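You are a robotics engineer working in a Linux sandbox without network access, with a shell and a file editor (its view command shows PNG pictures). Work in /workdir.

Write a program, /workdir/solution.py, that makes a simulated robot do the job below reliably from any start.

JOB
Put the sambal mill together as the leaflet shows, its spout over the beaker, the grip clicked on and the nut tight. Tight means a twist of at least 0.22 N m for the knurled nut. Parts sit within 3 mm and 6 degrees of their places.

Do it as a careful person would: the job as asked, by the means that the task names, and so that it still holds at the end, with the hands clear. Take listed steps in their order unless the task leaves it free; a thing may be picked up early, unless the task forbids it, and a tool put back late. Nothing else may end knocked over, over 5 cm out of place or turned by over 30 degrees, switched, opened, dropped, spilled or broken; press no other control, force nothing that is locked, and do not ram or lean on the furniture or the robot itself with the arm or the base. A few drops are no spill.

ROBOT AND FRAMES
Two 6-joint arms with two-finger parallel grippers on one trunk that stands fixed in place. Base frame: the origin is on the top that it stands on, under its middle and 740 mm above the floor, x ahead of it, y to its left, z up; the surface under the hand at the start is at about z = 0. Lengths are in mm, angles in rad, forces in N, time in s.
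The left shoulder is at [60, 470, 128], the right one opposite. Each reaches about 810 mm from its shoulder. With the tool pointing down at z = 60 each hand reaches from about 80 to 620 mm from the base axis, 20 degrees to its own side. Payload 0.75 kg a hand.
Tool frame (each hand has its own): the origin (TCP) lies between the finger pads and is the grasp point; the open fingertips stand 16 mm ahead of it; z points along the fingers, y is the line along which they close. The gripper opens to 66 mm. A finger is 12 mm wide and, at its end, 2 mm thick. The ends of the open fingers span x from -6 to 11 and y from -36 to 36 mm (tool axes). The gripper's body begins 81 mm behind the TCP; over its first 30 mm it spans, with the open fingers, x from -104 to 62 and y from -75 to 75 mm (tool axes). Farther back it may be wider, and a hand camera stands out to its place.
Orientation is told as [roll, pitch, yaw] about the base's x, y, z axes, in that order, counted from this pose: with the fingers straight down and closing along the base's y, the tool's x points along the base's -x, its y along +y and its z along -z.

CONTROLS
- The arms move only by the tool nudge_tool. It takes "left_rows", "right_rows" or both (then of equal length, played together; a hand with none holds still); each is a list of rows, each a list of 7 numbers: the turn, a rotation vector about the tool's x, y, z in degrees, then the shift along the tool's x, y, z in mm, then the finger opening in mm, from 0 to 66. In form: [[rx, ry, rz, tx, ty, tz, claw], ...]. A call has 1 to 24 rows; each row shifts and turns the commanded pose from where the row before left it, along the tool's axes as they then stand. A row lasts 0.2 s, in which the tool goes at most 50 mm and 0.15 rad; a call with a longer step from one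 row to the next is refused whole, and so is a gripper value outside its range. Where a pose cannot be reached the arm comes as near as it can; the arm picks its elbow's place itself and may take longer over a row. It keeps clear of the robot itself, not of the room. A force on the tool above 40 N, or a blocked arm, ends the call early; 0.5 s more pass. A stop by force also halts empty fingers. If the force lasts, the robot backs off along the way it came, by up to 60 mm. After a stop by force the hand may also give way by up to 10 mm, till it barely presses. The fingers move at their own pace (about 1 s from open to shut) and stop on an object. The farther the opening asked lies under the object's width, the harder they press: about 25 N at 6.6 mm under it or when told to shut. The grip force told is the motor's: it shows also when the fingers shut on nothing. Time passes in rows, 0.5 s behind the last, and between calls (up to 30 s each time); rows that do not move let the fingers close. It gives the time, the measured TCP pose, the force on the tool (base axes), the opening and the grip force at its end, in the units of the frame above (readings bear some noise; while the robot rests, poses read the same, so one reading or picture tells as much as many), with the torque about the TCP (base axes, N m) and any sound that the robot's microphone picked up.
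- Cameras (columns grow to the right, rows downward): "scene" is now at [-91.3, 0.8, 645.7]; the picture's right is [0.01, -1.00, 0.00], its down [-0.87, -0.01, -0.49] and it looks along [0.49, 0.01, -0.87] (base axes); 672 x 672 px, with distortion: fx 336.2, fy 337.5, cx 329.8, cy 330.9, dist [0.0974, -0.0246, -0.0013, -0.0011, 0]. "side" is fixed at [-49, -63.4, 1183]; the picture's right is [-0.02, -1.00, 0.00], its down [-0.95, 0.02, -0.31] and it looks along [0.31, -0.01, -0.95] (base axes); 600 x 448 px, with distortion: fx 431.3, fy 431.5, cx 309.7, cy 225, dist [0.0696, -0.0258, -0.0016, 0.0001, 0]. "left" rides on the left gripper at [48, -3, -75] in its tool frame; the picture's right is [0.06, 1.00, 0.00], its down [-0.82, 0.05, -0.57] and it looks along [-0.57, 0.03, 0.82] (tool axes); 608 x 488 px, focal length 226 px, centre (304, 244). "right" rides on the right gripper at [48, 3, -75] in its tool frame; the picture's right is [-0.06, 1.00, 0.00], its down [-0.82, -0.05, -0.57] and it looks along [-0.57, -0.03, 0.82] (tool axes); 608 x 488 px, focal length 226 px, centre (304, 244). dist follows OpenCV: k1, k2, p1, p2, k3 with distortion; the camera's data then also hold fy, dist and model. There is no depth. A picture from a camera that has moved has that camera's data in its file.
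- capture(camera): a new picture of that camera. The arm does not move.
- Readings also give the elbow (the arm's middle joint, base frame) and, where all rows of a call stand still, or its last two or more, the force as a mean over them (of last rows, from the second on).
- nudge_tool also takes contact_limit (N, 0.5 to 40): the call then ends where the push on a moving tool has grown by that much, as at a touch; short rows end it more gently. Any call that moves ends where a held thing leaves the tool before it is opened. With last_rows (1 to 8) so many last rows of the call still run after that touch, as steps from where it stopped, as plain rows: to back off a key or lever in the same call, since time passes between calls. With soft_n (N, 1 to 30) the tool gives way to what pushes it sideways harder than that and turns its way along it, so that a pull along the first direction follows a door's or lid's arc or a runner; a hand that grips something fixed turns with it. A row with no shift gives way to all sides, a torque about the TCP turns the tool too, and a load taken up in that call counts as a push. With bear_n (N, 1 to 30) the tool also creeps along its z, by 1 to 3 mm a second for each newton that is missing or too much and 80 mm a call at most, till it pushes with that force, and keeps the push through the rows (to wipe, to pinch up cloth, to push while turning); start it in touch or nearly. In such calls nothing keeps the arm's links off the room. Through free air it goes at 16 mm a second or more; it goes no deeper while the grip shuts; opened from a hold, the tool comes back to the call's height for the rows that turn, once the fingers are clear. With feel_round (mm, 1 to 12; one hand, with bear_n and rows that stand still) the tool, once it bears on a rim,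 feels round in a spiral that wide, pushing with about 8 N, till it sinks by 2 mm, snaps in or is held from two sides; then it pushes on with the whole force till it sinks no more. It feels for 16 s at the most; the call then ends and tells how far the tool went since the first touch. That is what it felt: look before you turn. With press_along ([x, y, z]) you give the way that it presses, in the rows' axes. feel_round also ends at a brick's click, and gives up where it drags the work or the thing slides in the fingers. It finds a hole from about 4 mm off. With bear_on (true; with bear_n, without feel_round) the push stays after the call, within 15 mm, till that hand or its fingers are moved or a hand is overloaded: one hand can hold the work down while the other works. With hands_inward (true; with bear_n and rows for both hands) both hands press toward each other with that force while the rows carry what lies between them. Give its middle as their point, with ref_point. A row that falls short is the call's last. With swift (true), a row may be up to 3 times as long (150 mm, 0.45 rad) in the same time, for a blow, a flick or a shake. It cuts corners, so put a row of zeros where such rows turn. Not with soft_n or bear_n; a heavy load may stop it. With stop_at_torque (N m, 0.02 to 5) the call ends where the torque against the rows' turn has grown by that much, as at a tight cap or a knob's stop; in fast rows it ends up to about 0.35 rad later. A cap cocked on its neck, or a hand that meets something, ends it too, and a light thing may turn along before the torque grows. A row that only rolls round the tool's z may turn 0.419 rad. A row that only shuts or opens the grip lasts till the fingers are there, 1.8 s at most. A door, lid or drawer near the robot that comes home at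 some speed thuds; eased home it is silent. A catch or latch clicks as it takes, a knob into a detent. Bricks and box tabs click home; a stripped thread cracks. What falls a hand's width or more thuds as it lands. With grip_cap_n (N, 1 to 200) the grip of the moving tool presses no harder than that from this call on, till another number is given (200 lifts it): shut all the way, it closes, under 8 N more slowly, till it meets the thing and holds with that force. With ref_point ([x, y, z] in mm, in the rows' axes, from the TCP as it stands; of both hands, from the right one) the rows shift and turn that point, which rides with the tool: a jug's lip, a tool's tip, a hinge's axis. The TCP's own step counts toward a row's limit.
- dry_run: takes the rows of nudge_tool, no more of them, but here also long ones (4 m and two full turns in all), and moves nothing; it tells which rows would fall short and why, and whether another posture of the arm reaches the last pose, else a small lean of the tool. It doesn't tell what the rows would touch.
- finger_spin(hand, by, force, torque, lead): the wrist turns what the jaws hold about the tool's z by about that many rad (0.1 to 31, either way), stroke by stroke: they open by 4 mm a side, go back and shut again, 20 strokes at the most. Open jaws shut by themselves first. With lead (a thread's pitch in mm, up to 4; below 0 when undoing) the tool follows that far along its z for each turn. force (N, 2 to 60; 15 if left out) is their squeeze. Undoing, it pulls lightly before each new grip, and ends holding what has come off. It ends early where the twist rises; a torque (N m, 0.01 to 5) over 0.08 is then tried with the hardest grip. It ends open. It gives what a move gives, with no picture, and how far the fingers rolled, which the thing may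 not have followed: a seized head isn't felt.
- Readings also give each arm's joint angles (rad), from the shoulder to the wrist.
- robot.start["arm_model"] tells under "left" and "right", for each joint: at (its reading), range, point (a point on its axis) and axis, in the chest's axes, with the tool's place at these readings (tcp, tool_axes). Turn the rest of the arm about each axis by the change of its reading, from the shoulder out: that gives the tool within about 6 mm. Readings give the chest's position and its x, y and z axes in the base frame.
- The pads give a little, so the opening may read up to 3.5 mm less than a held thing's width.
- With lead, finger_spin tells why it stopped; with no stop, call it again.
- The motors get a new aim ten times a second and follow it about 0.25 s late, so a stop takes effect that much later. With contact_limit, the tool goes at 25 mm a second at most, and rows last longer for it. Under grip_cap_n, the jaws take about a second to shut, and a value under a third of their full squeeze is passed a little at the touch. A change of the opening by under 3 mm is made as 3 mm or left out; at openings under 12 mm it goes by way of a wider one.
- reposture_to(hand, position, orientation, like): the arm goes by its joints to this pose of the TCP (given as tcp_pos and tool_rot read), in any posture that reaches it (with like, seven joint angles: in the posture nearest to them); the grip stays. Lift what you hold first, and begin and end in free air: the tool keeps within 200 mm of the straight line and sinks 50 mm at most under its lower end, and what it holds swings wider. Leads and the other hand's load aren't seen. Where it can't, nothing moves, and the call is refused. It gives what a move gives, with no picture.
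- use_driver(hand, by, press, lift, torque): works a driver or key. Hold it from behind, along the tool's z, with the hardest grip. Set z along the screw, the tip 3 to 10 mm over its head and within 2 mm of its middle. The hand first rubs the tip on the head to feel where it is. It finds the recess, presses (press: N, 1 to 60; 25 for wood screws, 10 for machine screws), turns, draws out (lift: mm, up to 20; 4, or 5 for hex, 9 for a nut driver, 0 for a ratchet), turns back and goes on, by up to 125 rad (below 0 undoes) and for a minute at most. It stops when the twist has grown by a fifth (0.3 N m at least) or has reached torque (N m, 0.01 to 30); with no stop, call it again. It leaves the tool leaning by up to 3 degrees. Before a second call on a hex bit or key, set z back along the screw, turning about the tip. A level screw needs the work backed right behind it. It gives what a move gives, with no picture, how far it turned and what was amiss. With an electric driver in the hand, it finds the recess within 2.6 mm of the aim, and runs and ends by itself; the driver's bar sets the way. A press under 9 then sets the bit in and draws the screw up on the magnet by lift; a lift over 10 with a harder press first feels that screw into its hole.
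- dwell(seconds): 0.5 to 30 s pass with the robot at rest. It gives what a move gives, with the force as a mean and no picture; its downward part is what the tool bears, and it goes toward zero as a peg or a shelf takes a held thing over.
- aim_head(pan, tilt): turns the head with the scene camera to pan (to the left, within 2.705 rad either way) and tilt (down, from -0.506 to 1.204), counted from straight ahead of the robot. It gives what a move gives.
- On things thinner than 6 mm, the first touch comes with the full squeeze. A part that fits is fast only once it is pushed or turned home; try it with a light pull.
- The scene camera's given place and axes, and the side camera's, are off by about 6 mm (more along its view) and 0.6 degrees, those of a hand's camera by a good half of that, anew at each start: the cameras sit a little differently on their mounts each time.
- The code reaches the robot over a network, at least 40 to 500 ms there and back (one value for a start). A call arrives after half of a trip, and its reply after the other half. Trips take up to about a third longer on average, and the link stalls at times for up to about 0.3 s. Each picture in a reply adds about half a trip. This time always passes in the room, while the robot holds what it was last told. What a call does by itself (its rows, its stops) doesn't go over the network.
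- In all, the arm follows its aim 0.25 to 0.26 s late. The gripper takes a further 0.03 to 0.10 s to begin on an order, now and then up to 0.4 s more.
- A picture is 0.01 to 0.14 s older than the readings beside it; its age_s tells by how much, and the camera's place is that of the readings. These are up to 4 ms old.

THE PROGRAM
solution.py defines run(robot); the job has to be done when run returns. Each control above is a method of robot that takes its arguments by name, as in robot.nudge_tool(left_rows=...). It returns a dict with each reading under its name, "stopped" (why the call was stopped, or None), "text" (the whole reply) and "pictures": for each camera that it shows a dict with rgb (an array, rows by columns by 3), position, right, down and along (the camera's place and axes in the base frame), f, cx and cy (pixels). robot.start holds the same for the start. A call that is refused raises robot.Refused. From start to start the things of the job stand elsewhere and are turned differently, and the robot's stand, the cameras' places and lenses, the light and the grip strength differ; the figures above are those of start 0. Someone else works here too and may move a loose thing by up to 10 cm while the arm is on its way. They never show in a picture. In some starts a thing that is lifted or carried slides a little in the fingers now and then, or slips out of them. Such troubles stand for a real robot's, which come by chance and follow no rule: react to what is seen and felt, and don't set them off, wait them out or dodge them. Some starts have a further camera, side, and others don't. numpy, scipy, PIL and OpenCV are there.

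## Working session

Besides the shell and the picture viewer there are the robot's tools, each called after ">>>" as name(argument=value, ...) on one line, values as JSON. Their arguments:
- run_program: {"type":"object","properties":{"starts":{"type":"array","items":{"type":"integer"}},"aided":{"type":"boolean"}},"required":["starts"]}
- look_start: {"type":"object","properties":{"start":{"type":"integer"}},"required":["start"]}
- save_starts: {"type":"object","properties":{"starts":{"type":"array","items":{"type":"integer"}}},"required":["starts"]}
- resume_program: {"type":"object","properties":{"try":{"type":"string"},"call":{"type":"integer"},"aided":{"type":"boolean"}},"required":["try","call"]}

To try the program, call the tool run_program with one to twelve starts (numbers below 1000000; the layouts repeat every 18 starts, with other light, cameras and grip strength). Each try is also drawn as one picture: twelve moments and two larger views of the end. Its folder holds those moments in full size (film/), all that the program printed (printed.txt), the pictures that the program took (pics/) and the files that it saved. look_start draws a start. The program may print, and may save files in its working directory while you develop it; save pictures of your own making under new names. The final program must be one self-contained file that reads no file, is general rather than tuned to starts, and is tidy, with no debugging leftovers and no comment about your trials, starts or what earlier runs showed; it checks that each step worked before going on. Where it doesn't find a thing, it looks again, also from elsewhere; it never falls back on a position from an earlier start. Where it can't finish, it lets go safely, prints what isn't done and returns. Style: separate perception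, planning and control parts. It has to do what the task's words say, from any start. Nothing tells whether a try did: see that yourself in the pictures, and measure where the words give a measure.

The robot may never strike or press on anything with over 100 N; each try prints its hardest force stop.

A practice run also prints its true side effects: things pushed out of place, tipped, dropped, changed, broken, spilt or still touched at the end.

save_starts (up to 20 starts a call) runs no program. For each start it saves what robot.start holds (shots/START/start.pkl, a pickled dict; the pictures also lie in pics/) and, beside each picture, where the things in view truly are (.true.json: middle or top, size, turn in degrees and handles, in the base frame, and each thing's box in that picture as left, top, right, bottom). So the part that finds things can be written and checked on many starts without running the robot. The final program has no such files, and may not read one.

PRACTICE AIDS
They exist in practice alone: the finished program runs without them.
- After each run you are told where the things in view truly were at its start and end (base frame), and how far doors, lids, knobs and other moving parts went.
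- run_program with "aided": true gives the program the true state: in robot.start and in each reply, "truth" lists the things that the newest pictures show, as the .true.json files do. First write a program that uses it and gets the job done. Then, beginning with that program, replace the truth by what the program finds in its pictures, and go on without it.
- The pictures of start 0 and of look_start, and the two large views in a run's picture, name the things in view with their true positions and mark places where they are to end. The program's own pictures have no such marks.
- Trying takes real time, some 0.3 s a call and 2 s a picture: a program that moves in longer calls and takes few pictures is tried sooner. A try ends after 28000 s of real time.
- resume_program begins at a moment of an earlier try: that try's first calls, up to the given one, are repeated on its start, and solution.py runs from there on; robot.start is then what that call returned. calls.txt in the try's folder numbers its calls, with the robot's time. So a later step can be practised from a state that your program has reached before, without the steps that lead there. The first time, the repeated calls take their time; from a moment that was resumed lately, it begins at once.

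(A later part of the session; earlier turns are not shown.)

```bash
cd /workdir/dev; cat src/h_grasps.py
```

```text
# ======================================================================================================
# Planning: how to hold and move each part
# ======================================================================================================

class Grasp(NamedTuple):
    """Width between the pads, opening on the way, fingertip height on the part, the hand's leans (best first),
    the radius of the wall that is pinched (0: across the middle), the bearings that the part allows, how far along
    the part's x it is taken and what speaks against it."""
    width: float
    opening: float
    height: float
    leans: tuple
    wall: float = 0.0
    bearings: tuple = tuple(range(0, 360, 15))
    along: float = 0.0
    penalty: float = 0.0


class Hold(NamedTuple):
    """The hand's pose in a part's frame, with the width, opening and penalty of that grasp and, if it is one for a
    part that has fallen over, that fall."""
    pose: np.ndarray
    width: float
    opening: float
    penalty: float
    fall: Fall = None

    @property
    def let_go(self):
        return min(self.opening, self.width + 14.0)

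    def narrowed(self):
        return self._replace(opening=min(self.opening, self.width + 11.0))


# Grasps without leans only serve to move a part on the table.
GRASPS = {'beaker': [Grasp(52.5, 66, 18, (28, 10, 45)), Grasp(2, 18, 36, (20, 35), 26.4, penalty=2.0)],
          'pan': [Grasp(3, 22, 9, (20, 30, 10, 40), 53.5)],
          'stone': [Grasp(58, 66, 13, (41,))], 'spacer': [Grasp(18, 36, 2.5, (43,))],
          'runner': [Grasp(25, 46, 36, (28, 38)), Grasp(25, 46, 56, (), penalty=0.7)],
          'hopper': [Grasp(3, 20, 37, (20, 30, 40), 49.5)],
          'crank': [Grasp(34, 52, 3, (28, 38), 0, (-30, -15, 0, 15, 30, 150, 165, 180, 195, 210)),
                    Grasp(16, 34, 3, (), 0, (0, 180), 34, 0.5)],
          'spring': [Grasp(17, 38, 4, (28, 38))], 'nut': [Grasp(NUT_WIDTH, 52, 3, (28, 38))],
          'grip': [Grasp(29.6, 50, 4, (), 0, (0, 180), -11), Grasp(23, 44, 4, (), 0, (0, 180), 12, 0.8),
                   Grasp(48, 66, 4, (), 0, (90, 270), 0, 1.5)]}
ROUGH_STYLES = [(0, False), (20, False), (35, False), (50, False), (20, True), (35, True), (45, True)]
HOVER, FINGERTIPS, PADS = 90.0, np.array([2.75, 0.0, 17.0]), frame((2.75, 0, 12))


def hand_at(spot, bearing, lean, camera_up=True):
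    """The hand's pose with the lowest corners of its fingertips on either side of the spot."""
    axes = hand_axes(bearing, lean, camera_up)
    corner = 2.75 + (-5.25 if camera_up else 5.25) * min(lean / 20, 1)
    return frame(spot - axes @ (corner, 0, 17), axes)


def holds_for(name, rough=False):
    """The holds with which a part can be fitted or, if rough, moved on the table."""
    if name == 'grip' and not rough:
        return [Hold(frame(UP * 35, hand_axes(180, lean, True)) @ frame((-2.75, 0, -10)), 29.6, 50, 0.3 * rank)
                for rank, lean in enumerate((50, 60, 70, 80))]
    holds = []
    for grasp in GRASPS[name]:
        styles = ROUGH_STYLES if rough else [(lean, True) for lean in grasp.leans]
        for (rank, (lean, camera_up)), bearing, wall in product(enumerate(styles), grasp.bearings,
                                                                {grasp.wall, -grasp.wall}):
            spot = turn('z', bearing) @ (0, wall, grasp.height) + (grasp.along, 0, 0)
            poor_view = 0.3 * rank + abs(wrap(bearing, 180)) / 30 * (name == 'crank')
            if name != 'pan' or spot[0] > -0.6 * grasp.wall:
                holds.append(Hold(inverse(at_rest(name)) @ hand_at(spot, bearing, lean, camera_up), grasp.width,
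                                  grasp.opening, grasp.penalty + poor_view * (not rough)))
    return holds


def holds_after(name, fall, rough=False):
    """The holds with which a fallen part can be tipped back or, if rough, moved on the table as it lies."""
    rest, swing = at_rest(name, fall), (fall.tilt - fall.end) / 2
    leans = (0, -20, 20, -40, 40) if rough or fall.axis == 'x' else (swing, swing - 7, swing + 7)
    return [Hold(inverse(rest) @ frame(carry(rest, fall.centre), hand_axes(180, lean, camera_up)) @ inverse(PADS),
                 fall.width, min(fall.width + 20, 66), 0.3 * rank + 0.7 * (lean > 20 and not camera_up), fall)
            for (rank, lean), camera_up in product(enumerate(leans), (True, False))]


class Move(NamedTuple):
    """An arm takes a part with this hold and brings it to the goal pose: its final one, or one on the table."""
    cost: float
    side: str
    hold: Hold
    goal: np.ndarray
    final: bool = True


class Access:
    """Rates how well an arm can go straight down to a hand pose from a given height above it. Poses like those
    that have been tried in vain cost more."""

    def __init__(self, obstacles, rise, least_gap, tried=()):
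        self.obstacles, self.least_gap, self.known = obstacles, least_gap, {}
        self.lifts, self.tried = np.linspace(0, rise, 2 + int(rise / 45)), tried

    def rate(self, side, pose, opening):
        """(cost, joint angles at the top), or None."""
        key = side, opening, (pose[:3] * (20, 20, 20, 0.5)).round().astype(int).tobytes()
            self.known[key] = self._rate(side, pose, empty_hand(opening))

    def _rate(self, side, pose, bulk):
        way = [joints_for(side, shifted(pose, UP * lift)) for lift in self.lifts]
        room, gap = min(map(joint_room, way)), FAR_ENOUGH
        if room < 0 or np.abs(np.diff(way, axis=0)).max() > 30:
            return None
        for joints in way:
            gap = min(gap, self.obstacles.gap(side, joints, bulk, tips_too=False))
            if gap < self.least_gap:
                return None
        repeats = sum(np.linalg.norm(step_between(pose, other) / (25, 25, 25, 16, 16, 16)) < 1 for other in self.tried)
        tightness = 0.7 * max(self.least_gap, 2) * np.exp(-(gap - self.least_gap) / 5)
        return 2.5 * np.exp(-room / 12) + tightness + 1.2 * repeats, way[-1]


def best_move(start, goals, holds, taking, placing):
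    """The cheapest move from the start pose to one of the (penalty, goal pose), or None."""
    moves = []
    for side, hold in product(SHOULDERS, holds):
        if joint_room(joints_for(side, start @ hold.pose)) < 0:
            continue
        ends = [(extra, goal, placing.rate(side, goal @ hold.pose, hold.let_go)) for extra, goal in goals]
        ends = [end for end in ends if end[2]]
        begin = taking.rate(side, start @ hold.pose, hold.opening) if ends else None
        moves += [Move(hold.penalty + extra + begin[0] + cost + np.abs(joints - begin[1]).max() / 300, side, hold, goal)
                  for extra, goal, (cost, joints) in (ends if begin else ())]
    return min(moves, key=lambda move: move.cost, default=None)


def free_places(name, rest, obstacles, near, spacing, yaws):
    """For spots on the table, the nearest first, the poses in which the part can rest so there with room round it."""
    low = cKDTree(obstacles.points[obstacles.points[:, 2] < 120, :2])
    spots = np.array([(x, y) for x in range(60, 481, spacing) for y in range(-325, 326, spacing)], float)
    spots = spots[low.query(spots)[0] > LOOKS[name][1] + 22]
    for spot in spots[np.argsort(np.linalg.norm(spots - near, axis=1))]:
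        places = [standing(*spot, 0, yaw) @ rest for yaw in yaws]
        places = [place for place in places if low.query(carry(place, SHAPES[name].cloud[::3])[:, :2])[0].min() > 20]
        if places:
            yield places


def plan_move(name, start, goals, rise, obstacles, tried=()):
    """The move that brings a part to one of its goals or, where that is awkward, to a handier place on the table."""
    fall = fall_of(name, start)
    holds, rough = (holds_after(name, fall, rough) if fall else holds_for(name, rough) for rough in (False, True))
    for margin in (5.0, 1.0, -2.0):
        moves = moves_for(name, start, goals, holds, rough, Access(obstacles, HOVER, margin, tried),
                          Access(obstacles, rise, margin - 3, tried))
        if moves:
            return min(moves, key=lambda move: move.cost)
        holds, rough = [hold.narrowed() for hold in holds], [hold.narrowed() for hold in rough]
    raise Trouble(f'neither arm can get at the {name}')


def plan_righting(name, start, obstacles, tried=()):
    """The move that tips a fallen part back at a free place, or first lays it where that is easier."""
    fall, access = fall_of(name, start), Access(obstacles, HOVER, 2.0)
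    spots = free_places(name, tipped(name, fall.axis, fall.end), obstacles, start[:2, 3], 75, range(0, 360, 30))
    places, holds, goals = sum(islice(spots, 16), []), holds_after(name, fall), []
    for side, hold in product(SHOULDERS, holds):
        rated = [(access.rate(side, place @ hold.pose, hold.let_go), place) for place in places]
        rated = [(rating[0] + np.linalg.norm(place[:2, 3] - start[:2, 3]) / 400, place) for rating, place in rated if rating]
        goals += [(0.0, min(rated, key=lambda entry: entry[0])[1])] if rated else []
    if not goals:
        raise Trouble(f'there is no place to set the {name} upright')
    alike = spun(start, range(0, 360, 360 if symmetry(name, start) else 30))
    moves = [(best_move(pose, goals, holds, access, access), pose) for pose in alike]
    pose = min(moves, key=lambda entry: entry[0].cost if entry[0] else np.inf)[1]
    move, spin = plan_move(name, pose, goals, HOVER, obstacles, tried), inverse(start) @ pose
    return move._replace(hold=move.hold._replace(pose=spin @ move.hold.pose), goal=move.goal @ inverse(spin), final=False)


def moves_for(name, start, goals, holds, rough, taking, placing):
    """The direct move, if there is one, and where that is not handy some that take the part elsewhere first."""
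    direct = best_move(start, goals, holds, taking, placing)
    if direct and direct.cost < 6:
        return [direct]
    moves = [direct._replace(cost=direct.cost - 2)] if direct else []
    holds = [hold for hold in holds
             if any(placing.rate(side, goal @ hold.pose, hold.let_go) for side in SHOULDERS for _, goal in goals)]
    rough = [hold for hold in rough if any(taking.rate(side, start @ hold.pose, hold.opening) for side in SHOULDERS)]
    any_yaw, halfway = len(goals) > 12 and start[2, 2] > 0.9, (start[:2, 3] + goals[0][1][:2, 3]) / 2
    spots = free_places(name, at_rest(name, fall_of(name, start)), taking.obstacles, halfway, 50, range(0, 360, 30))
    for places in islice(spots, 36 * bool(rough)):
        onward = [best_move(place, goals, holds, taking, placing) for place in places[:1 if any_yaw else None]]
        onward = [(move.cost, place) for move, place in zip(onward * len(places), places) if move]
        relay = best_move(start, onward, rough, taking, taking) if onward else None
        if relay:
            moves.append(relay._replace(final=False))
            if relay.cost < 3 or len(moves) > 4:
                break
    return moves


def resting_place(side, load, obstacles, near):
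    """A pose on the table in which an arm can put down its load."""
    access, choices = Access(obstacles, HOVER, 5.0), []
    for places in free_places(load.name, at_rest(load.name, load.hold.fall), obstacles, near, 25, range(0, 360, 20)):
        rated = [(access.rate(side, place @ load.hold.pose, load.hold.let_go), place) for place in places]
        choices += [(rating[0], place) for rating, place in rated if rating]
        if any(cost < 1.5 for cost, _ in choices):
            break
    if not choices:
        raise Trouble(f'there is no place to put the {load.name} down')
    return min(choices, key=lambda choice: choice[0])[1]


def viewpoints(side, target, mount, obstacles, distance, height):
    """Joint angles from which the hand's camera looks down at the target, with the fingertips at least that high."""
    found, bulk = [], empty_hand(66)
    for lean, camera_up in ((0, False), (15, False), (10, True), (30, True), (45, True)):
        for bearing in range(0, 360, 20):
            axes = hand_axes(bearing, lean, camera_up)
            sight = axes @ mount[:3, :3] @ unit((0, -0.25, 1))
            pose = frame(target - distance * sight - axes @ mount[:3, 3], axes)
            pose[2, 3] = max(pose[2, 3], height + 17)
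            joints = joints_for(side, pose)
            if joint_room(joints) > 8 and obstacles.gap(side, joints, bulk) > 35:
                found.append(joints)
    return found


def lookout(side, hand, radius, obstacles):
    """A pose above a grasp, drawn back so far that the fingers do not hide a part of that radius."""
    back = -unit(hand[:3, 0] * (1, 1, 0))
    for share in (1.0, 0.6, 0.3):
        pose = shifted(hand, UP * HOVER + back * share * (radius + 30))
        if is_free(side, pose, 66, obstacles, 20):
            return pose
    return shifted(hand, UP * HOVER)


def side_looks(side, view, mount, hand, load, spot, obstacles):
    """Two level shifts of the hand, small and well apart, at which its camera sees the spot past the load."""
    view, choices = copy(view), []
    rim = spot + np.c_[circle(8, 6), np.zeros(len(circle(8, 6)))]
    for angle in range(0, 360, 20):
        for distance in range(14, 70, 5):
            pose = shifted(hand, turn('z', angle) @ (distance, 0, 0))
            view.pose, back = pose @ mount, inverse(pose @ load.pose)
            hidden = SHAPES[load.name].hides(carry(back, rim), carry(back, view.eye)) | ~view.shows(view.project(rim))
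            if not hidden.any() and is_free(side, pose, load.hold.width, obstacles, 8):
                choices.append((joint_room(joints_for(side, pose)), pose[:3, 3] - hand[:3, 3]))
                break
    enough = min(12.0, max([room for room, _ in choices], default=0.0) - 8)
    choices = [shift for room, shift in choices if room > max(enough, 0.0)]
    if not choices:
        raise Trouble(f'the {load.name} hides its place from the camera')
    near = min(choices, key=np.linalg.norm)
    return max(choices, key=lambda shift: np.linalg.norm(shift - near) - 0.9 * np.linalg.norm(shift)), near


class Stroke(NamedTuple):
    """An arm turns the nut clockwise, with the hand at this lean, through these bearings."""
    side: str
    lean: float
    bearings: np.ndarray

    def poses(self, nut):
        """The hand's poses for a nut whose underside has its middle at that point."""
        return [hand_at(nut + UP * 2.0, bearing, self.lean, False) for bearing in self.bearings]


def plan_stroke(tip, obstacles):
    """The handiest stroke for a nut that starts at the spindle's tip: wide, and with the hand nearly upright."""
    strokes, bulk, bearings = [], empty_hand(NUT_WIDTH + 18), np.arange(540, -180, -7.5)
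    for side in SHOULDERS:
        for lean in range(0, 50, 8):
            high, low = ([joints_for(side, pose) for pose in Stroke(side, lean, bearings).poses(tip + UP * lift)]
                         for lift in (10, -25))
            run = []
            for bearing, a, b, before in zip(bearings, high, low, high[:1] + high):
                fine = min(joint_room(a), joint_room(b)) > 5 and np.abs(a - before).max() < 12
                run = run + [bearing] if fine and obstacles.gap(side, b, bulk) > 0 else []
                if 8 < len(run) < 25:
                    strokes.append(Stroke(side, lean, np.array(run)))
    if not strokes:
        raise Trouble('neither arm can turn the nut')
    return max(strokes, key=lambda stroke: 7.5 * len(stroke.bearings) - 2.5 * stroke.lean)


def plan_press(top, obstacles):
    """The side and the pose in which shut fingers bear on a point from above, in the plane where the arm is stiff."""
    access, choices = Access(obstacles, 45, -1.0), []
    for side, shoulder in SHOULDERS.items():
        bearing = np.degrees(np.arctan2(top[1] - shoulder[1], top[0] - shoulder[0]))
        for lean in range(0, 50, 7):
            pose = hand_at(top, bearing, lean, False)
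            rating = access.rate(side, shifted(pose, UP * 5), 0)
            choices += [(rating[0] + lean / 25, side, pose)] if rating else []
    if not choices:
        raise Trouble('neither arm can press on the grip')
    return min(choices, key=lambda choice: choice[0])[1:]
```

```bash
cd /workdir/dev; cat src/k_arm.py; cat dbg.py t_run.py
```

```text
# ======================================================================================================
# Control: one arm
# ======================================================================================================

FRICTION = np.array([0.4, 0.5, 0.5, 0.45, 0.25, 0.45])  # degrees by which each joint trails its command
STIFFNESS = np.array([43.0, 265.0, 227.0, 10.0, 37.0, 10.4])  # N m per rad


class Load(NamedTuple):
    """A part in the fingers, its pose in the hand's frame and the hold with which it was taken."""
    name: str
    pose: np.ndarray
    hold: Hold


def in_rows(start, end):
    """Poses up to end, so close together that a row can take each step."""
    step = step_between(start, end)
    count = int(max(np.linalg.norm(step[:3]) / 49, np.linalg.norm(step[3:]) / 8.4)) + 1
    return [stepped(start, step * row / count) for row in range(1, count)] + [end]


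class Arm:
    """One arm with its gripper and camera. Poses are true ones, save for reading and command."""

    def __init__(self, robot, side, world):
        self.robot, self.side, self.world = robot, side, world
        self._note(robot.start)
        self.command, self.claw = self.reading, 66.0
        self.sag = np.array([0.0, 0.14, -0.45, 0.0, 0.15, 0.0])
        self.told_mount = inverse(self.reading) @ View(robot.start['pictures'][side]).pose
        self.mounts = [(0.5, self.told_mount), fit_mount(robot.start['pictures'][side], self.told_mount, self.width)]
        self.view, self.load = None, None
        self.free_push, self.lost, self.unsure, self.clicked = 3.5, 0.0, False, False

    def _note(self, reply):
        self.reply = reply
        axes = Rotation.from_euler('xyz', self.read('tool_rot')).as_matrix() @ TOOL_DOWN
        self.reading = frame(self.read('tcp_pos'), axes)

    def read(self, name):
        return self.reply[f'{self.side}_{name}']

    @property
    def width(self):
        return self.read('gripper_width')

    @property
    def mount(self):
        """The camera's pose on the hand, by the best fit of the fingers in its pictures."""
        return max(self.mounts, key=lambda entry: entry[0])[1]

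    @property
    def offsets(self):
        return self.world.calibration.offsets(self.side)

    @property
    def joints(self):
        return joints_for(self.side, self.reading) + self.offsets

    @property
    def pose(self):
        return tool_pose(self.side, self.joints)

    def carried(self):
        """(shape, pose) of what the hand holds."""
        return [(SHAPES[self.load.name], self.pose @ self.load.pose)] if self.load else []

    def as_read(self, pose):
        return tool_pose(self.side, joints_for(self.side, pose) - self.offsets)

    def send(self, commands):
        """Runs a row for each commanded pose; tells whether they all ran."""
        commands = [pose for a, b in zip([self.command] + commands, commands) for pose in in_rows(a, b)]
        for first in range(0, len(commands), 24):
            poses = [self.command] + commands[first:first + 24]
            steps = [inverse(a) @ b for a, b in zip(poses, poses[1:])]
            rows = [[round(float(value), 5) for value in (*rotvec(step[:3, :3]), *step[:3, 3], self.claw)]
                    for step in steps]
            self._note(self.robot.nudge_tool(**{f'{self.side}_rows': rows}))
            short = 'short by' in self.reply['text']
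            ran = not (self.reply['stopped'] or (short and np.any(np.array(rows)[:, :6])))
            self.command = poses[-1] if ran else self.reading
            self.unsure |= short
            self.clicked |= bool(re.search('heard:.*(click|snap)', self.reply['text']))
            if self.load and self.width < max(self.load.hold.width - 6, 0.8):
                name, self.load = self.load.name, None
                raise Trouble(f'the {name} has slipped out of the fingers')
            if not ran:
                return False
        return True

    def go(self, *route, step=45.0):
        """Goes by these joint angles, makes up for the joints' friction and learns how they sag."""
        if self.unsure:
            self.anchor()
        change = route[-1] - (route[-2] if len(route) > 1 else self.joints)
        aims = [joints - self.offsets + self.sag for joints in route]
        last = aims[-1] + FRICTION * np.sign(change) * (np.abs(change) > 0.15)
        stops = [joints_for(self.side, self.command)] + aims[:-1] + [last]
        line = [aim for a, b in zip(stops, stops[1:]) for aim in joint_line(self.side, a, b, step, min(7.5, step / 3))]
        if not self.send([tool_pose(self.side, aim) for aim in line + [last, aims[-1]]]):
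            raise Trouble(f'the {self.side} arm was held up')
        miss, self.lost = route[-1] - self.joints, 0.0
        self.sag += 0.6 * np.clip(miss, -1, 1)
        self.unsure |= np.abs(miss).max() > 3 and not self.load
        say('  miss', miss, self.sag, level=2)

    def anchor(self):
        """Commands the present pose outright: after a row has fallen short, the command is not known exactly.
        Close to the robot's body this is refused, and is put off."""
        pose = tool_pose(self.side, joints_for(self.side, self.reading) + self.sag)
        angles = Rotation.from_matrix(pose[:3, :3] @ TOOL_DOWN).as_euler('xyz')
        with suppress(self.robot.Refused):
            self._note(self.robot.reposture_to(hand=self.side, position=pose[:3, 3].tolist(),
                                               orientation=angles.tolist(), like=self.read('joint angles')))
            self.command, self.unsure = pose, False

    def sweep(self, poses, push=0.0):
        """Runs through closely spaced poses, making up for the joints' friction and pushing down with that many
        newtons; tells whether it got to the end."""
        way = np.array([joints_for(self.side, pose) for pose in poses])
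        aims = way - self.offsets + self.sag + FRICTION * np.tanh(np.gradient(way, axis=0) / 0.2)
        return self.send([tool_pose(self.side, aim) for aim in aims + self.bend(FINGERTIPS, push)])

    def reach(self, pose, step=15.0):
        """A short move to a pose, repeated while the hand is still turned amiss."""
        for _ in range(3):
            self.go(joints_for(self.side, pose), step=step)
            if np.linalg.norm(step_between(self.pose, pose)[3:]) < 0.6:
                break

    def glide(self, shift, step=8.0, rest=1):
        """Shifts the command without turning it."""
        shift = self.as_read(shifted(self.pose, shift))[:3, 3] - self.reading[:3, 3]
        count = int(np.ceil(np.linalg.norm(shift) / step)) or 1
        return self.send([shifted(self.command, shift * min(row / count, 1)) for row in range(1, count + rest + 1)])

    def descend(self, point, target, steer=True, push=3.5, stride=8.0):
        """Lowers a point of the hand to the target, steering it on the way while the joints are in motion.
        It stops where it pushes by that many newtons; gives the height that is left."""
        reach = (target - SHOULDERS[self.side]) * (1, 1, 0)
        out, across = unit(reach), np.cross(UP, unit(reach))
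        miss = target - carry(self.pose, point)
        while miss[2] < -0.7 and not self.held_up(push):
            height = -miss[2]
            step = np.clip(height / 3 + self.lost / 3, 2.0 if steer else 3.5, stride)
            shift = -UP * step
            if steer:
                way = np.sign(miss @ across)
                lag = (joints_for(self.side, self.command) - joints_for(self.side, self.reading))[0]
                slack = np.radians(np.clip(0.15 - way * lag, 0.0, 0.5)) * np.linalg.norm(reach)
                shift += out * np.clip(0.9 * miss @ out, -0.45 * step, 0.45 * step)
                shift += across * (0.6 * miss @ across + way * slack) * (abs(miss @ across) > 0.4)
            ran = self.glide(shift, 4.0)
            miss, force = target - carry(self.pose, point), self.read('contact_force')[2]
            say('  down', miss, step, self.read('contact_force'), level=2)
            if height + miss[2] > 0.7 * step:
                self.free_push, self.lost = np.clip(force, 2.0, 5.0), 0.0
            else:
                self.lost += step - height - miss[2]
            if not ran:
                break
        return max(-miss[2], 0.0)

    def bend(self, point, force):
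        """By how much each joint must be commanded beyond its angle for a point of the hand to push down so hard."""
        joints = self.joints
        heights = [carry(tool_pose(self.side, joints + step), point)[2] for step in np.eye(6) * 0.01]
        levers = np.degrees((np.array(heights) - carry(self.pose, point)[2]) / 0.01) / 1000
        return -np.degrees(force * levers / STIFFNESS)

    def press(self, point, force):
        """Adds that many newtons to the downward push of a point of the hand."""
        start = joints_for(self.side, self.command)
        aims = joint_line(self.side, start, start + self.bend(point, force), 5.0, 2.0)
        return self.send([tool_pose(self.side, aim) for aim in aims])

    def held_up(self, push):
        return self.lost > 12 + 1.7 * push or (self.lost > 3 and self.read('contact_force')[2] > self.free_push + push)

    def ease_off(self):
        """Takes back the push with which a descent has ended."""
        if self.lost > 1:
            self.glide(UP * self.lost)
        self.lost = 0.0

    def rise(self, height, step=12.0):
        """Lifts the hand straight up by about that much, or as far as the arm reaches."""
        top, self.lost = self.pose[2, 3] + height, 0.0
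        for _ in range(4):
            lift = top - self.pose[2, 3]
            while lift > 4 and joint_room(joints_for(self.side, shifted(self.pose, UP * lift))) < -8:
                lift -= 4
            if lift <= 4:
                break
            self.glide(UP * lift, step)

    def wiggle(self, point, radius, twist):
        """Circles a point of the hand ever wider and twists the hand about it, keeping the push."""
        start, height = self.command, self.pose[2, 3]
        pivot = carry(start, point)
        commands = []
        for row in range(1, 24):
            swell = min(1.0, 0.5 + row / 32)
            shift = turn('z', row * 52) @ (radius * swell, 0, 0)
            commands.append(frame(pivot + shift, turn('z', twist * swell * np.sin(row * 0.62))) @ shifted(start, -pivot))
        self.send(commands + [start])
        self.lost = max(self.lost - height + self.pose[2, 3], 0.0)

    def grip(self, opening):
        self.claw = opening
        self.send([self.command] * 3)

    def look(self):
        """A picture of the hand's camera, placed truly and with the fingers masked."""
        picture = self.robot.capture(camera=self.side)['pictures'][self.side]
        view = View(picture)
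        self.reading = view.pose @ inverse(self.told_mount)
        if len(self.mounts) < 6:
            self.mounts.append(fit_mount(picture, self.told_mount, self.width))
        view.pose = self.pose @ self.mount
        mask_fingers(view, self.pose, self.width)
        self.view = view
        return view
import pickle, glob, os, time, traceback
from PIL import Image, ImageDraw
np.set_printoptions(suppress=True, precision=2, linewidth=200)
STATE = {'calls': 0, 'rec': None, 'log': None}
def say(*a, level=1):
    t = f"[{STATE['calls']}] " + ' '.join(f'{x:.2f}' if isinstance(x, (float, np.floating)) else ' '.join(str(np.array(x)).split()) if isinstance(x, np.ndarray) or (isinstance(x, list) and x and not isinstance(x[0], tuple)) else str(x) for x in a)
    if STATE['log'] is None: STATE['log'] = open('log.txt', 'w')
    STATE['log'].write(t + '\n'); STATE['log'].flush()
    if level == 0: print(t)
def show(view, name, pose, others=(), fitted=None):
    os.makedirs('fits', exist_ok=True)
    k = 0
    while os.path.exists(f"fits/{STATE['calls']:04d}_{k}_{name}.pkl"): k += 1
    names = {id(s): n for n, s in SHAPES.items()}
    pickle.dump(dict(pic=STATE.get('pic'), truth=STATE.get('truth'), cam=view.pose, blocked=np.packbits(view.blocked), name=name, pose=pose, fitted=fitted, others=[(names[id(s)], p) for s, p in others if id(s) in names]), open(f"fits/{STATE['calls']:04d}_{k}_{name}.pkl", 'wb'))
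class Rec:
    def __init__(s, robot):
        s._r = robot; s.start = robot.start; s.Refused = robot.Refused; s.log = [('start', {}, s._strip(robot.start))]; STATE['rec'] = s
    def _strip(s, r):
        r = dict(r); r['pictures'] = {k: {a: b for a, b in v.items() if a != 'rgb'} for k, v in r.get('pictures', {}).items()}; return r
    def __getattr__(s, n):
        f = getattr(s._r, n)
        def g(**kw):
            r = f(**kw); s.log.append((n, kw, s._strip(r))); STATE['calls'] += 1
            if n == 'capture':
                STATE['pic'] = os.path.abspath(max(glob.glob(f"pics/*_{kw['camera']}.png"), key=lambda f: int(f[5:].split('_')[0]), default='')); STATE['truth'] = r.get('truth')
            elif r.get('stopped') or 'short' in r['text'] or any(w in r['text'].lower() for w in ('heard',)): say('TEXT', r.get('stopped'), '|', ' / '.join(l for l in r['text'].split('\n') if not l.startswith(('left', 'right', 'chest', 'head ', 'time')))[:400])
            return r
        return g
    def save(s): pickle.dump(s.log, open('log.pkl', 'wb'))
def checkpoint(job, tag):
    w = dict(job.world.__dict__); w['calibration'] = w['calibration'].__dict__; w['furniture'] = [p for _, p in w['furniture'][len(ROBOT_BODY):]]
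    def arm(a):
        d = {k: v for k, v in a.__dict__.items() if k not in ('robot', 'world')}; d['reply'] = STATE['rec']._strip(a.reply)
        d['view'] = a.view and {k: v for k, v in a.view.__dict__.items() if k != '_slopes'}; d['load'] = a.load and (*a.load[:2], (*a.load[2][:4], a.load[2][4] and tuple(a.load[2][4]))); return d
    d = dict(job={k: v for k, v in job.__dict__.items() if k not in ('robot', 'arms', 'world')}, world=w, calls=STATE['calls'], arms={s: arm(a) for s, a in job.arms.items()})
    pickle.dump(d, open(f'ck_{tag}.pkl', 'wb')); say('CHECKPOINT', tag, STATE['calls'], level=STATE.get('quiet', 0))
def restore(robot, path):
    d = pickle.load(open(path, 'rb')); job = Job.__new__(Job); job.handled, job.worked_on, job.tried = set(), set(), []; job.__dict__.update(d['job']); job.robot = robot
    w = job.world = World(); w.__dict__.update(d['world']); w.calibration = Calibration.__new__(Calibration); w.calibration.__dict__.update(d['world']['calibration'])
    w.furniture = ROBOT_BODY + [(SHAPES['leaflet'], p) for p in w.furniture]; job.arms = {}
    for s, v in d['arms'].items():
        a = Arm.__new__(Arm); a.unsure = a.clicked = False; a.__dict__.update(v); a.mounts = [(1.0, v['mount'])] * 6 if 'mount' in v else a.mounts; a.robot = robot; a.world = w; job.arms[s] = a; a.load = a.load and Load(*a.load[:2], Hold(*a.load[2][:4], *[f and Fall(*f) for f in a.load[2][4:]]))
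        if a.view: x = View.__new__(View); x.__dict__.update(a.view); x._slopes = {}; a.view = x
    STATE['calls'] = d['calls']; return job
def post_mortem(job, tag='fail', loud=True):
    import sys
    tb, frames = sys.exc_info()[2], []
    while tb:
        frames.append((tb.tb_frame.f_code.co_name, tb.tb_lineno, {k: v for k, v in tb.tb_frame.f_locals.items() if isinstance(v, (np.ndarray, float, int, str))})); tb = tb.tb_next
    pickle.dump(frames, open(f'pm_{tag}.pkl', 'wb')); STATE['quiet'] = 1; checkpoint(job, tag)
    say(' > '.join(f'{n}:{l}' for n, l, _ in frames[1:]), repr(sys.exc_info()[1]), level=0 if loud else 1); say(traceback.format_exc(), level=2)
RESUME, STEPS = None, []
def run(robot):
    robot = Rec(robot); STATE['quiet'] = 1; job = None
    try:
        job = restore(robot, RESUME) if RESUME else Job(robot)
        steps = list(job.steps().items()); tags = [n.split()[0] if n.split()[0] != 'fit' else n.split()[-1] for n, _ in steps]
        first = tags.index(STEPS[0]) if STEPS else 0; last = tags.index(STEPS[-1]) if len(STEPS) > 1 else len(tags)
        if RESUME and any(a.load for a in job.arms.values()) or RESUME and '/ck_t' in RESUME and 'tighten' not in RESUME: job.recover()
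        done = []
        for tag, (name, step) in list(zip(tags, steps))[first:last + 1]:
            job.persist(step); checkpoint(job, tag); robot.save(); done.append(f"{tag}@{STATE['calls']}")
            if tag == 'find': say('cal', job.world.calibration.state, [step_between(a.told_mount, a.mount) for a in job.arms.values()])
        job.withdraw()
    except Exception:
        post_mortem(job)
    print(' '.join(done)); robot.save()
```

```bash
cd /workdir/dev; sed -n 1,300p src/m_job.py
```

```text
# ======================================================================================================
# Control: the job
# ======================================================================================================

class Seat(NamedTuple):
    """Heights of a part's underside: when it has been put on, when it comes over the spindle's or pin's tip and
    when it meets what guides it; that guide's name, and the turn after which the part fits again (0: any)."""
    height: float
    entry: float
    tight: float
    guide: str
    period: int = 0


SEATS = {'beaker': Seat(PLATE_TOP, 15, 15, 'base'),
         'pan': Seat(FLANGE_TOP, SPINDLE_TOP, BOSS_TOP, 'base', 360),
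         'stone': Seat(74, SPINDLE_TOP, BOSS_TOP, 'base', 90),
         'spacer': Seat(87, SPINDLE_TOP, SPINDLE_TOP, 'spindle'),
         'runner': Seat(97, SPINDLE_TOP, SPINDLE_TOP, 'spindle'),
         'hopper': Seat(112, SPINDLE_TOP, 118, 'runner'),
         'crank': Seat(163.3, SPINDLE_TOP, SPINDLE_TOP - 14, 'spindle', 60),
         'spring': Seat(180.5, SPINDLE_TOP, SPINDLE_TOP, 'spindle'),
         'nut': Seat(207.5, SPINDLE_TOP, SPINDLE_TOP, 'spindle'),
         'grip': Seat(175.0, 198.3, 198.3, 'crank')}
TURNS_WITH = {'crank': 'runner', 'grip': 'crank'}
WEIGHTS = {'base': {'base': 2.0}, 'spindle': {}, 'runner': {'runner': 2.0},
           'crank': {'crank': 2.0, 'base': 0.3, 'spindle': 0.3}}
SPACER_DROP, APPROACH, MILL_RADIUS = 13.0, 26.0, 55.0
NUT_HOME, NUT_PITCH, NUT_PUSH, NUT_TWIST, NUT_DRAG = 198.5, 1.5, 4.0, 0.22, 0.17
GRIP_TOP, CLICK_FORCE = 48.0, 32.0
PARKED = {'left': frame((290, 480, 320), TOOL_DOWN), 'right': frame((290, -480, 320), TOOL_DOWN)}
SWEEP_SPOTS = ((470, 70), (120, 110), (380, 330), (160, 300))
ATTEMPTS = 10


class Job:
    """Takes the steps of the leaflet."""

    def __init__(self, robot):
        self.robot, self.world, self.head_fix = robot, World(), np.eye(4)
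        self.handled, self.worked_on, self.tried = set(), set(), []
        self.arms = {side: Arm(robot, side, self.world) for side in SHOULDERS}

    # ---- getting about -----------------------------------------------------------------------------------

    def obstacles(self, *but):
        return Obstacles(self.world.things(*but), self.world.clutter)

    def travel(self, arm, pose):
        """Takes an arm to a pose by a free way; the other arm is parked first."""
        for other in self.arms.values():
            if other is not arm:
                self.park(other)
        self.route(arm, pose)

    def route(self, arm, pose):
        bulk = Bulk(max(arm.claw, arm.width), load_corners(*arm.load[:2]) if arm.load else None)
        arm.go(*find_route(arm.side, arm.joints, joints_for(arm.side, pose), bulk, self.obstacles()))

    def park(self, arm):
        if np.linalg.norm(arm.pose[:3, 3] - PARKED[arm.side][:3, 3]) > 50:
            self.route(arm, PARKED[arm.side])

    def lift_clear(self, arm):
        """Lifts the hand straight up till it and its load are off the table or the mill."""
        spot = (arm.pose @ arm.load.pose if arm.load else arm.pose)[:2, 3]
        low = min([carry(pose, shape.cloud)[:, 2].min() for shape, pose in arm.carried()], default=arm.pose[2, 3] - 20)
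        on_mill = np.linalg.norm(spot - self.world.base[:2, 3]) < 110 and low > 60
        arm.rise((SPINDLE_TOP + APPROACH if on_mill else HOVER - 20) - low, 10.0)

    # ---- looking -----------------------------------------------------------------------------------------

    def head_view(self):
        for arm in self.arms.values():
            self.park(arm)
        view = View(self.robot.capture(camera='scene')['pictures']['scene'])
        view.pose = self.head_fix @ view.pose
        return view

    def hand_view(self, arm, target, distance):
        """A picture of the target from above by this hand's camera, or None where the arm can't get there."""
        choices = viewpoints(arm.side, target, arm.mount, self.obstacles(), distance, 262)
        if not choices:
            return None
        arm.claw = 66.0
        self.travel(arm, tool_pose(arm.side, min(choices, key=lambda joints: np.abs(joints - arm.joints).max())))
        return arm.look()

    def close_views(self, target):
        """Up to three close pictures of a spot on the table by the handier arm, from sides that lie far apart."""
        for distance in (190, 260, 330):
            options = {arm: viewpoints(arm.side, target, arm.mount, self.obstacles(), distance, 80)
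                       for arm in self.arms.values()}
            arm = max(options, key=lambda arm: len(options[arm]))
            if options[arm]:
                break
        poses = [tool_pose(arm.side, joints) for joints in options[arm]]
        eyes = np.array([carry(pose, arm.mount[:3, 3]) for pose in poses]).reshape(-1, 3)
        apart, arm.claw = eyes[:, 2] + 1000, 66.0
        for _ in poses[:3]:
            choice = int(np.argmax(apart))
            self.travel(arm, poses[choice])
            yield arm.look()
            apart = np.minimum(apart, np.linalg.norm(eyes - eyes[choice], axis=1))

    def calibrate(self, arm):
        """Shows the base to the hand's camera from four postures that differ widely."""
        world, visited = self.world, []
        middle = carry(world.base, (-20, 0, 60))
        choices = [joints for distance in (230, 300)
                   for joints in viewpoints(arm.side, middle, arm.mount, self.obstacles(), distance, 262)]
        while world.calibration.count(arm.side) < 4:
            if len(visited) > 8 or not choices:
                raise Trouble(f'the {arm.side} camera does not find the base')
            apart = [min(np.linalg.norm((joints - other) * (3, 3, 3, 1, 2, 0.5)) for other in visited) if visited
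                     else -np.abs(joints - arm.joints).max() for joints in choices]
            visited.append(choices[int(np.argmax(apart))])
            self.travel(arm, tool_pose(arm.side, visited[-1]))
            view, rough = arm.look(), world.calibration.count(arm.side) < 2
            doubt = doubt_from_camera(view.pose, world.base, *((10, 2.5) if rough else (4, 1)))
            fit = world.sight_mill(view, world.base, doubt, 70 if rough else 18)
            if fit and fit.length > 400:
                world.calibration.add(arm.side, arm.joints, arm.mount, view, fit)

    def get_bearings(self):
        """Finds the base and the leaflet, and calibrates both arms and the head camera on the base."""
        head, world = self.head_view(), self.world
        if not world.find_mill(head):
            raise Trouble('the base is not to be seen')
        seen = world.base
        for arm in self.arms.values():
            self.calibrate(arm)
        fit = fit_shape(head, world.mill(), seen, doubt_from_camera(head.pose, world.base, 7, 0.6), ROBOT_BODY,
                        prior=world.base)
        self.head_fix = world.base @ inverse(fit.pose)

    def locate(self, name):
        """Looks for a part from the head, then on the mill if it has been handled, then all over the table."""
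        world, view = self.world, self.head_view()
        world.survey(view, [part for part in SEATS if part not in world.fitted], True)
        world.clutter = find_clutter(view, world.things())
        if name not in world.loose:
            world.astray.add(name)
            if name in self.handled:
                self.seek_on_mill(name)
        for (arm, sign), (x, y) in product(zip(self.arms.values(), (1, -1)), SWEEP_SPOTS):
            if name in world.astray and name not in world.loose:
                view = self.hand_view(arm, np.array([x, sign * y, 0.0]), 330)
                if view:
                    world.survey(view, [name], False)
        if name in world.astray:
            if name not in world.loose:
                raise Trouble(f'the {name} is nowhere to be seen')
            world.sight_fall(self.close_views(middle_of(name, world.loose[name])), name)

    def mill_view(self, spot):
        """A picture from above of a point given in the base's frame, and the base's pose as that picture has it."""
        spot = carry(self.world.base, spot)
        for arm in sorted(self.arms.values(), key=lambda arm: np.linalg.norm(SHOULDERS[arm.side] - spot)):
            view = self.hand_view(arm, spot, 170)
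            if view:
                return view, self.sight_mill(arm, view).pose
        raise Trouble('neither hand can look at the mill')

    def seek_on_mill(self, name):
        """Looks whether a part that was lost has come to lie on the mill, and notes it if so."""
        place = self.places(name)[0]
        view, base = self.mill_view(carry(place, UP * 10))
        if name not in ROUND:
            self.world.fitted[name] = place
            self.world.sight_turn(view, name, base, 180)
            place = self.world.fitted.pop(name)
        self.note_placed(view, name, base, place)

    def note_placed(self, view, name, base, place):
        """Notes a part as fitted where the picture shows it in its place, or as loose where it is stuck near it."""
        fit = self.world.sight_fitted(view, name, base, place)
        miss = step_between(place, fit.pose)
        say('PLACED', name, fit.score, miss)
        if fit.score < 0.4:
            self.world.astray.add(name)
            return
        if np.linalg.norm(miss[:2]) < 3.5 and miss[2] < 6 and np.linalg.norm(miss[3:5]) < 7:
            self.world.fitted[name] = standing(*place[:3, 3], yaw_of(fit.pose))
        else:
            self.world.loose[name] = self.world.base @ fit.pose
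        self.world.astray.discard(name)

    def sight_load(self, arm, view, doubt=(0.7, 0.3, 0.7, 0.7, 1.2, 0.7), needed=True):
        """Fits the part in the fingers anew."""
        name, held, _ = arm.load
        fit = seek_held(view, name, arm.pose, held, doubt, [(self.world.mill(), self.world.base)])
        say('held', name, fit.score, fit.length, step_between(arm.pose @ held, fit.pose))
        show(view, name, fit.pose, self.world.standing_fast())
        if fit.score > (0.3 if needed else 0.5):
            arm.load = arm.load._replace(pose=inverse(arm.pose) @ fit.pose)
        elif needed:
            raise Trouble(f'the {name} does not sit in the fingers as it should')

    def sight_mill(self, arm, view, before=None, guide='spindle'):
        """The mill's fit as this hand sees it from here, building on a fit made close by."""
        pose = before.pose if before else self.world.base
        doubt = 2 * before.covariance + doubt_from_camera(view.pose, pose, 0.4, 0.1) if before else \
            doubt_from_camera(view.pose, pose, 2.0, 0.5)
        fit = self.world.sight_mill(view, pose, doubt, 3 if before else 8, arm.carried(), **WEIGHTS[guide])
        return fit or Fit(pose, 0.0, 0.0, doubt)

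    # ---- taking ------------------------------------------------------------------------------------------

    def places(self, name):
        """Each pose in the base's frame in which the part may be put on."""
        seat, fitted = SEATS[name], self.world.fitted
        place = frame((RING_X * (name == 'beaker'), 0, seat.height))
        if name == 'crank':
            place = standing(0, 0, seat.height, yaw_of(fitted['runner']) + 30)
        if name == 'grip':
            place = frame(carry(fitted['crank'], (CRANK_LENGTH, 0, seat.height - SEATS['crank'].height)))
        return spun(place, range(0, 360, seat.period or 15))

    def approach(self, name):
        """Plans the part's move and looks at it from above, till plan and picture agree."""
        world, seat, drop = self.world, SEATS[name], SPACER_DROP * (name == 'spacer')
        goals = [(0.0, shifted(world.base @ place, UP * drop)) for place in self.places(name)]
        world.astray.add(name)
        if meets_robot(name, goals[0][1]):
            raise Hopeless(f"the {name}'s place is taken up by the robot's own body")
        for _ in range(3):
            planned, obstacles = world.loose[name], self.obstacles(name)
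            move = plan_righting(name, planned, obstacles, self.tried) if fall_of(name, planned) else \
                plan_move(name, planned, goals, seat.entry + APPROACH + 6 - seat.height - drop, obstacles, self.tried)
            say('plan', name, move.side, move.cost, move.final, joints_for(move.side, planned @ move.hold.pose),
                joints_for(move.side, move.goal @ move.hold.pose), move.hold[1:4], move.hold.fall)
            arm = self.arms[move.side]
            arm.claw = move.hold.opening
            self.travel(arm, lookout(arm.side, planned @ move.hold.pose, LOOKS[name][1], self.obstacles()))
            world.sight_loose(arm.look(), name, 25)
            change = step_between(planned, world.loose[name])
            if np.linalg.norm(change[:2]) < 9 and abs(change[5]) < 8:
                break
        return move

    def take(self, arm, name, hold):
        """Grasps a part with this hold and lifts it."""
        world = self.world
        self.route(arm, shifted(world.loose[name] @ hold.pose, UP * 45))
        arm.reach(shifted(world.loose[name] @ hold.pose, UP * 30))
        world.sight_loose(arm.look(), name, 5)
        pose = world.loose[name]
        self.tried.append(pose @ hold.pose)
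        target = carry(pose @ hold.pose, FINGERTIPS)
        if arm.descend(FINGERTIPS, target) > 6:
            raise Trouble(f'something is in the way of the fingers at the {name}')
        arm.ease_off()
        say('at', target - carry(arm.pose, FINGERTIPS), step_between(arm.pose, pose @ hold.pose)[3:])
        held = inverse(arm.pose) @ pose
        held[1, 3] = inverse(hold.pose)[1, 3]
        arm.grip(0.0)
        say('width', arm.width, arm.read('grip_force'))
        if not max(hold.width - 5, 0.8) < arm.width < hold.width + 6:
            raise Trouble(f'the fingers missed the {name}')
        arm.load = Load(name, held, hold)
        self.handled.add(name)
        for either in self.arms.values():
            either.clicked = False
        del world.loose[name]
        away = carry(pose, SHAPES[name].cloud)[:, :2] - world.base[:2, 3]
        overhang = MILL_RADIUS + 12 - np.linalg.norm(away, axis=1).min()
        if 'pan' in world.fitted and 0 < overhang < 25:
            arm.glide(UP * 12)
            arm.glide(np.r_[unit(away.mean(0)) * (overhang + 4), 0])
        self.lift_clear(arm)
        self.sight_load(arm, arm.look(), (1.5, 0.6, 1.5, 1.5, 2.5, 1.5))

    # ---- placing -----------------------------------------------------------------------------------------

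    def bring_over(self, arm, place):
        """Brings the load over its place on the mill and looks at both; gives the mill's fit and the place."""
        name, seat, world, mill = arm.load.name, SEATS[arm.load.name], self.world, None

        def above(base):
            return base @ shifted(place, UP * (seat.entry + APPROACH - place[2, 3])) @ inverse(arm.load.pose)

        shifts = [np.zeros(3)]
        if seat.guide in ('spindle', 'crank'):
            shifts = side_looks(arm.side, arm.view, arm.mount, above(world.base), arm.load,
                                carry(world.base, np.r_[place[:2, 3], seat.entry]), self.obstacles())
        for shift in shifts:
            hand = shifted(above(mill.pose if mill else world.base), shift)
            if joint_room(joints_for(arm.side, hand)) < -4:
                raise Trouble(f'the {name} has turned too far in the fingers')
            if mill is None:
                self.travel(arm, shifted(hand, UP * 6))
            arm.reach(hand)
            view = arm.look()
            self.sight_load(arm, view)
            if name == 'grip' and mill is None:
                world.sight_turn(view, 'crank', self.sight_mill(arm, view).pose, 10, arm.carried())
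                place = frame(self.places(name)[0][:3, 3], place[:3, :3])
            mill = self.sight_mill(arm, view, mill, seat.guide)
        hand = above(mill.pose)
```

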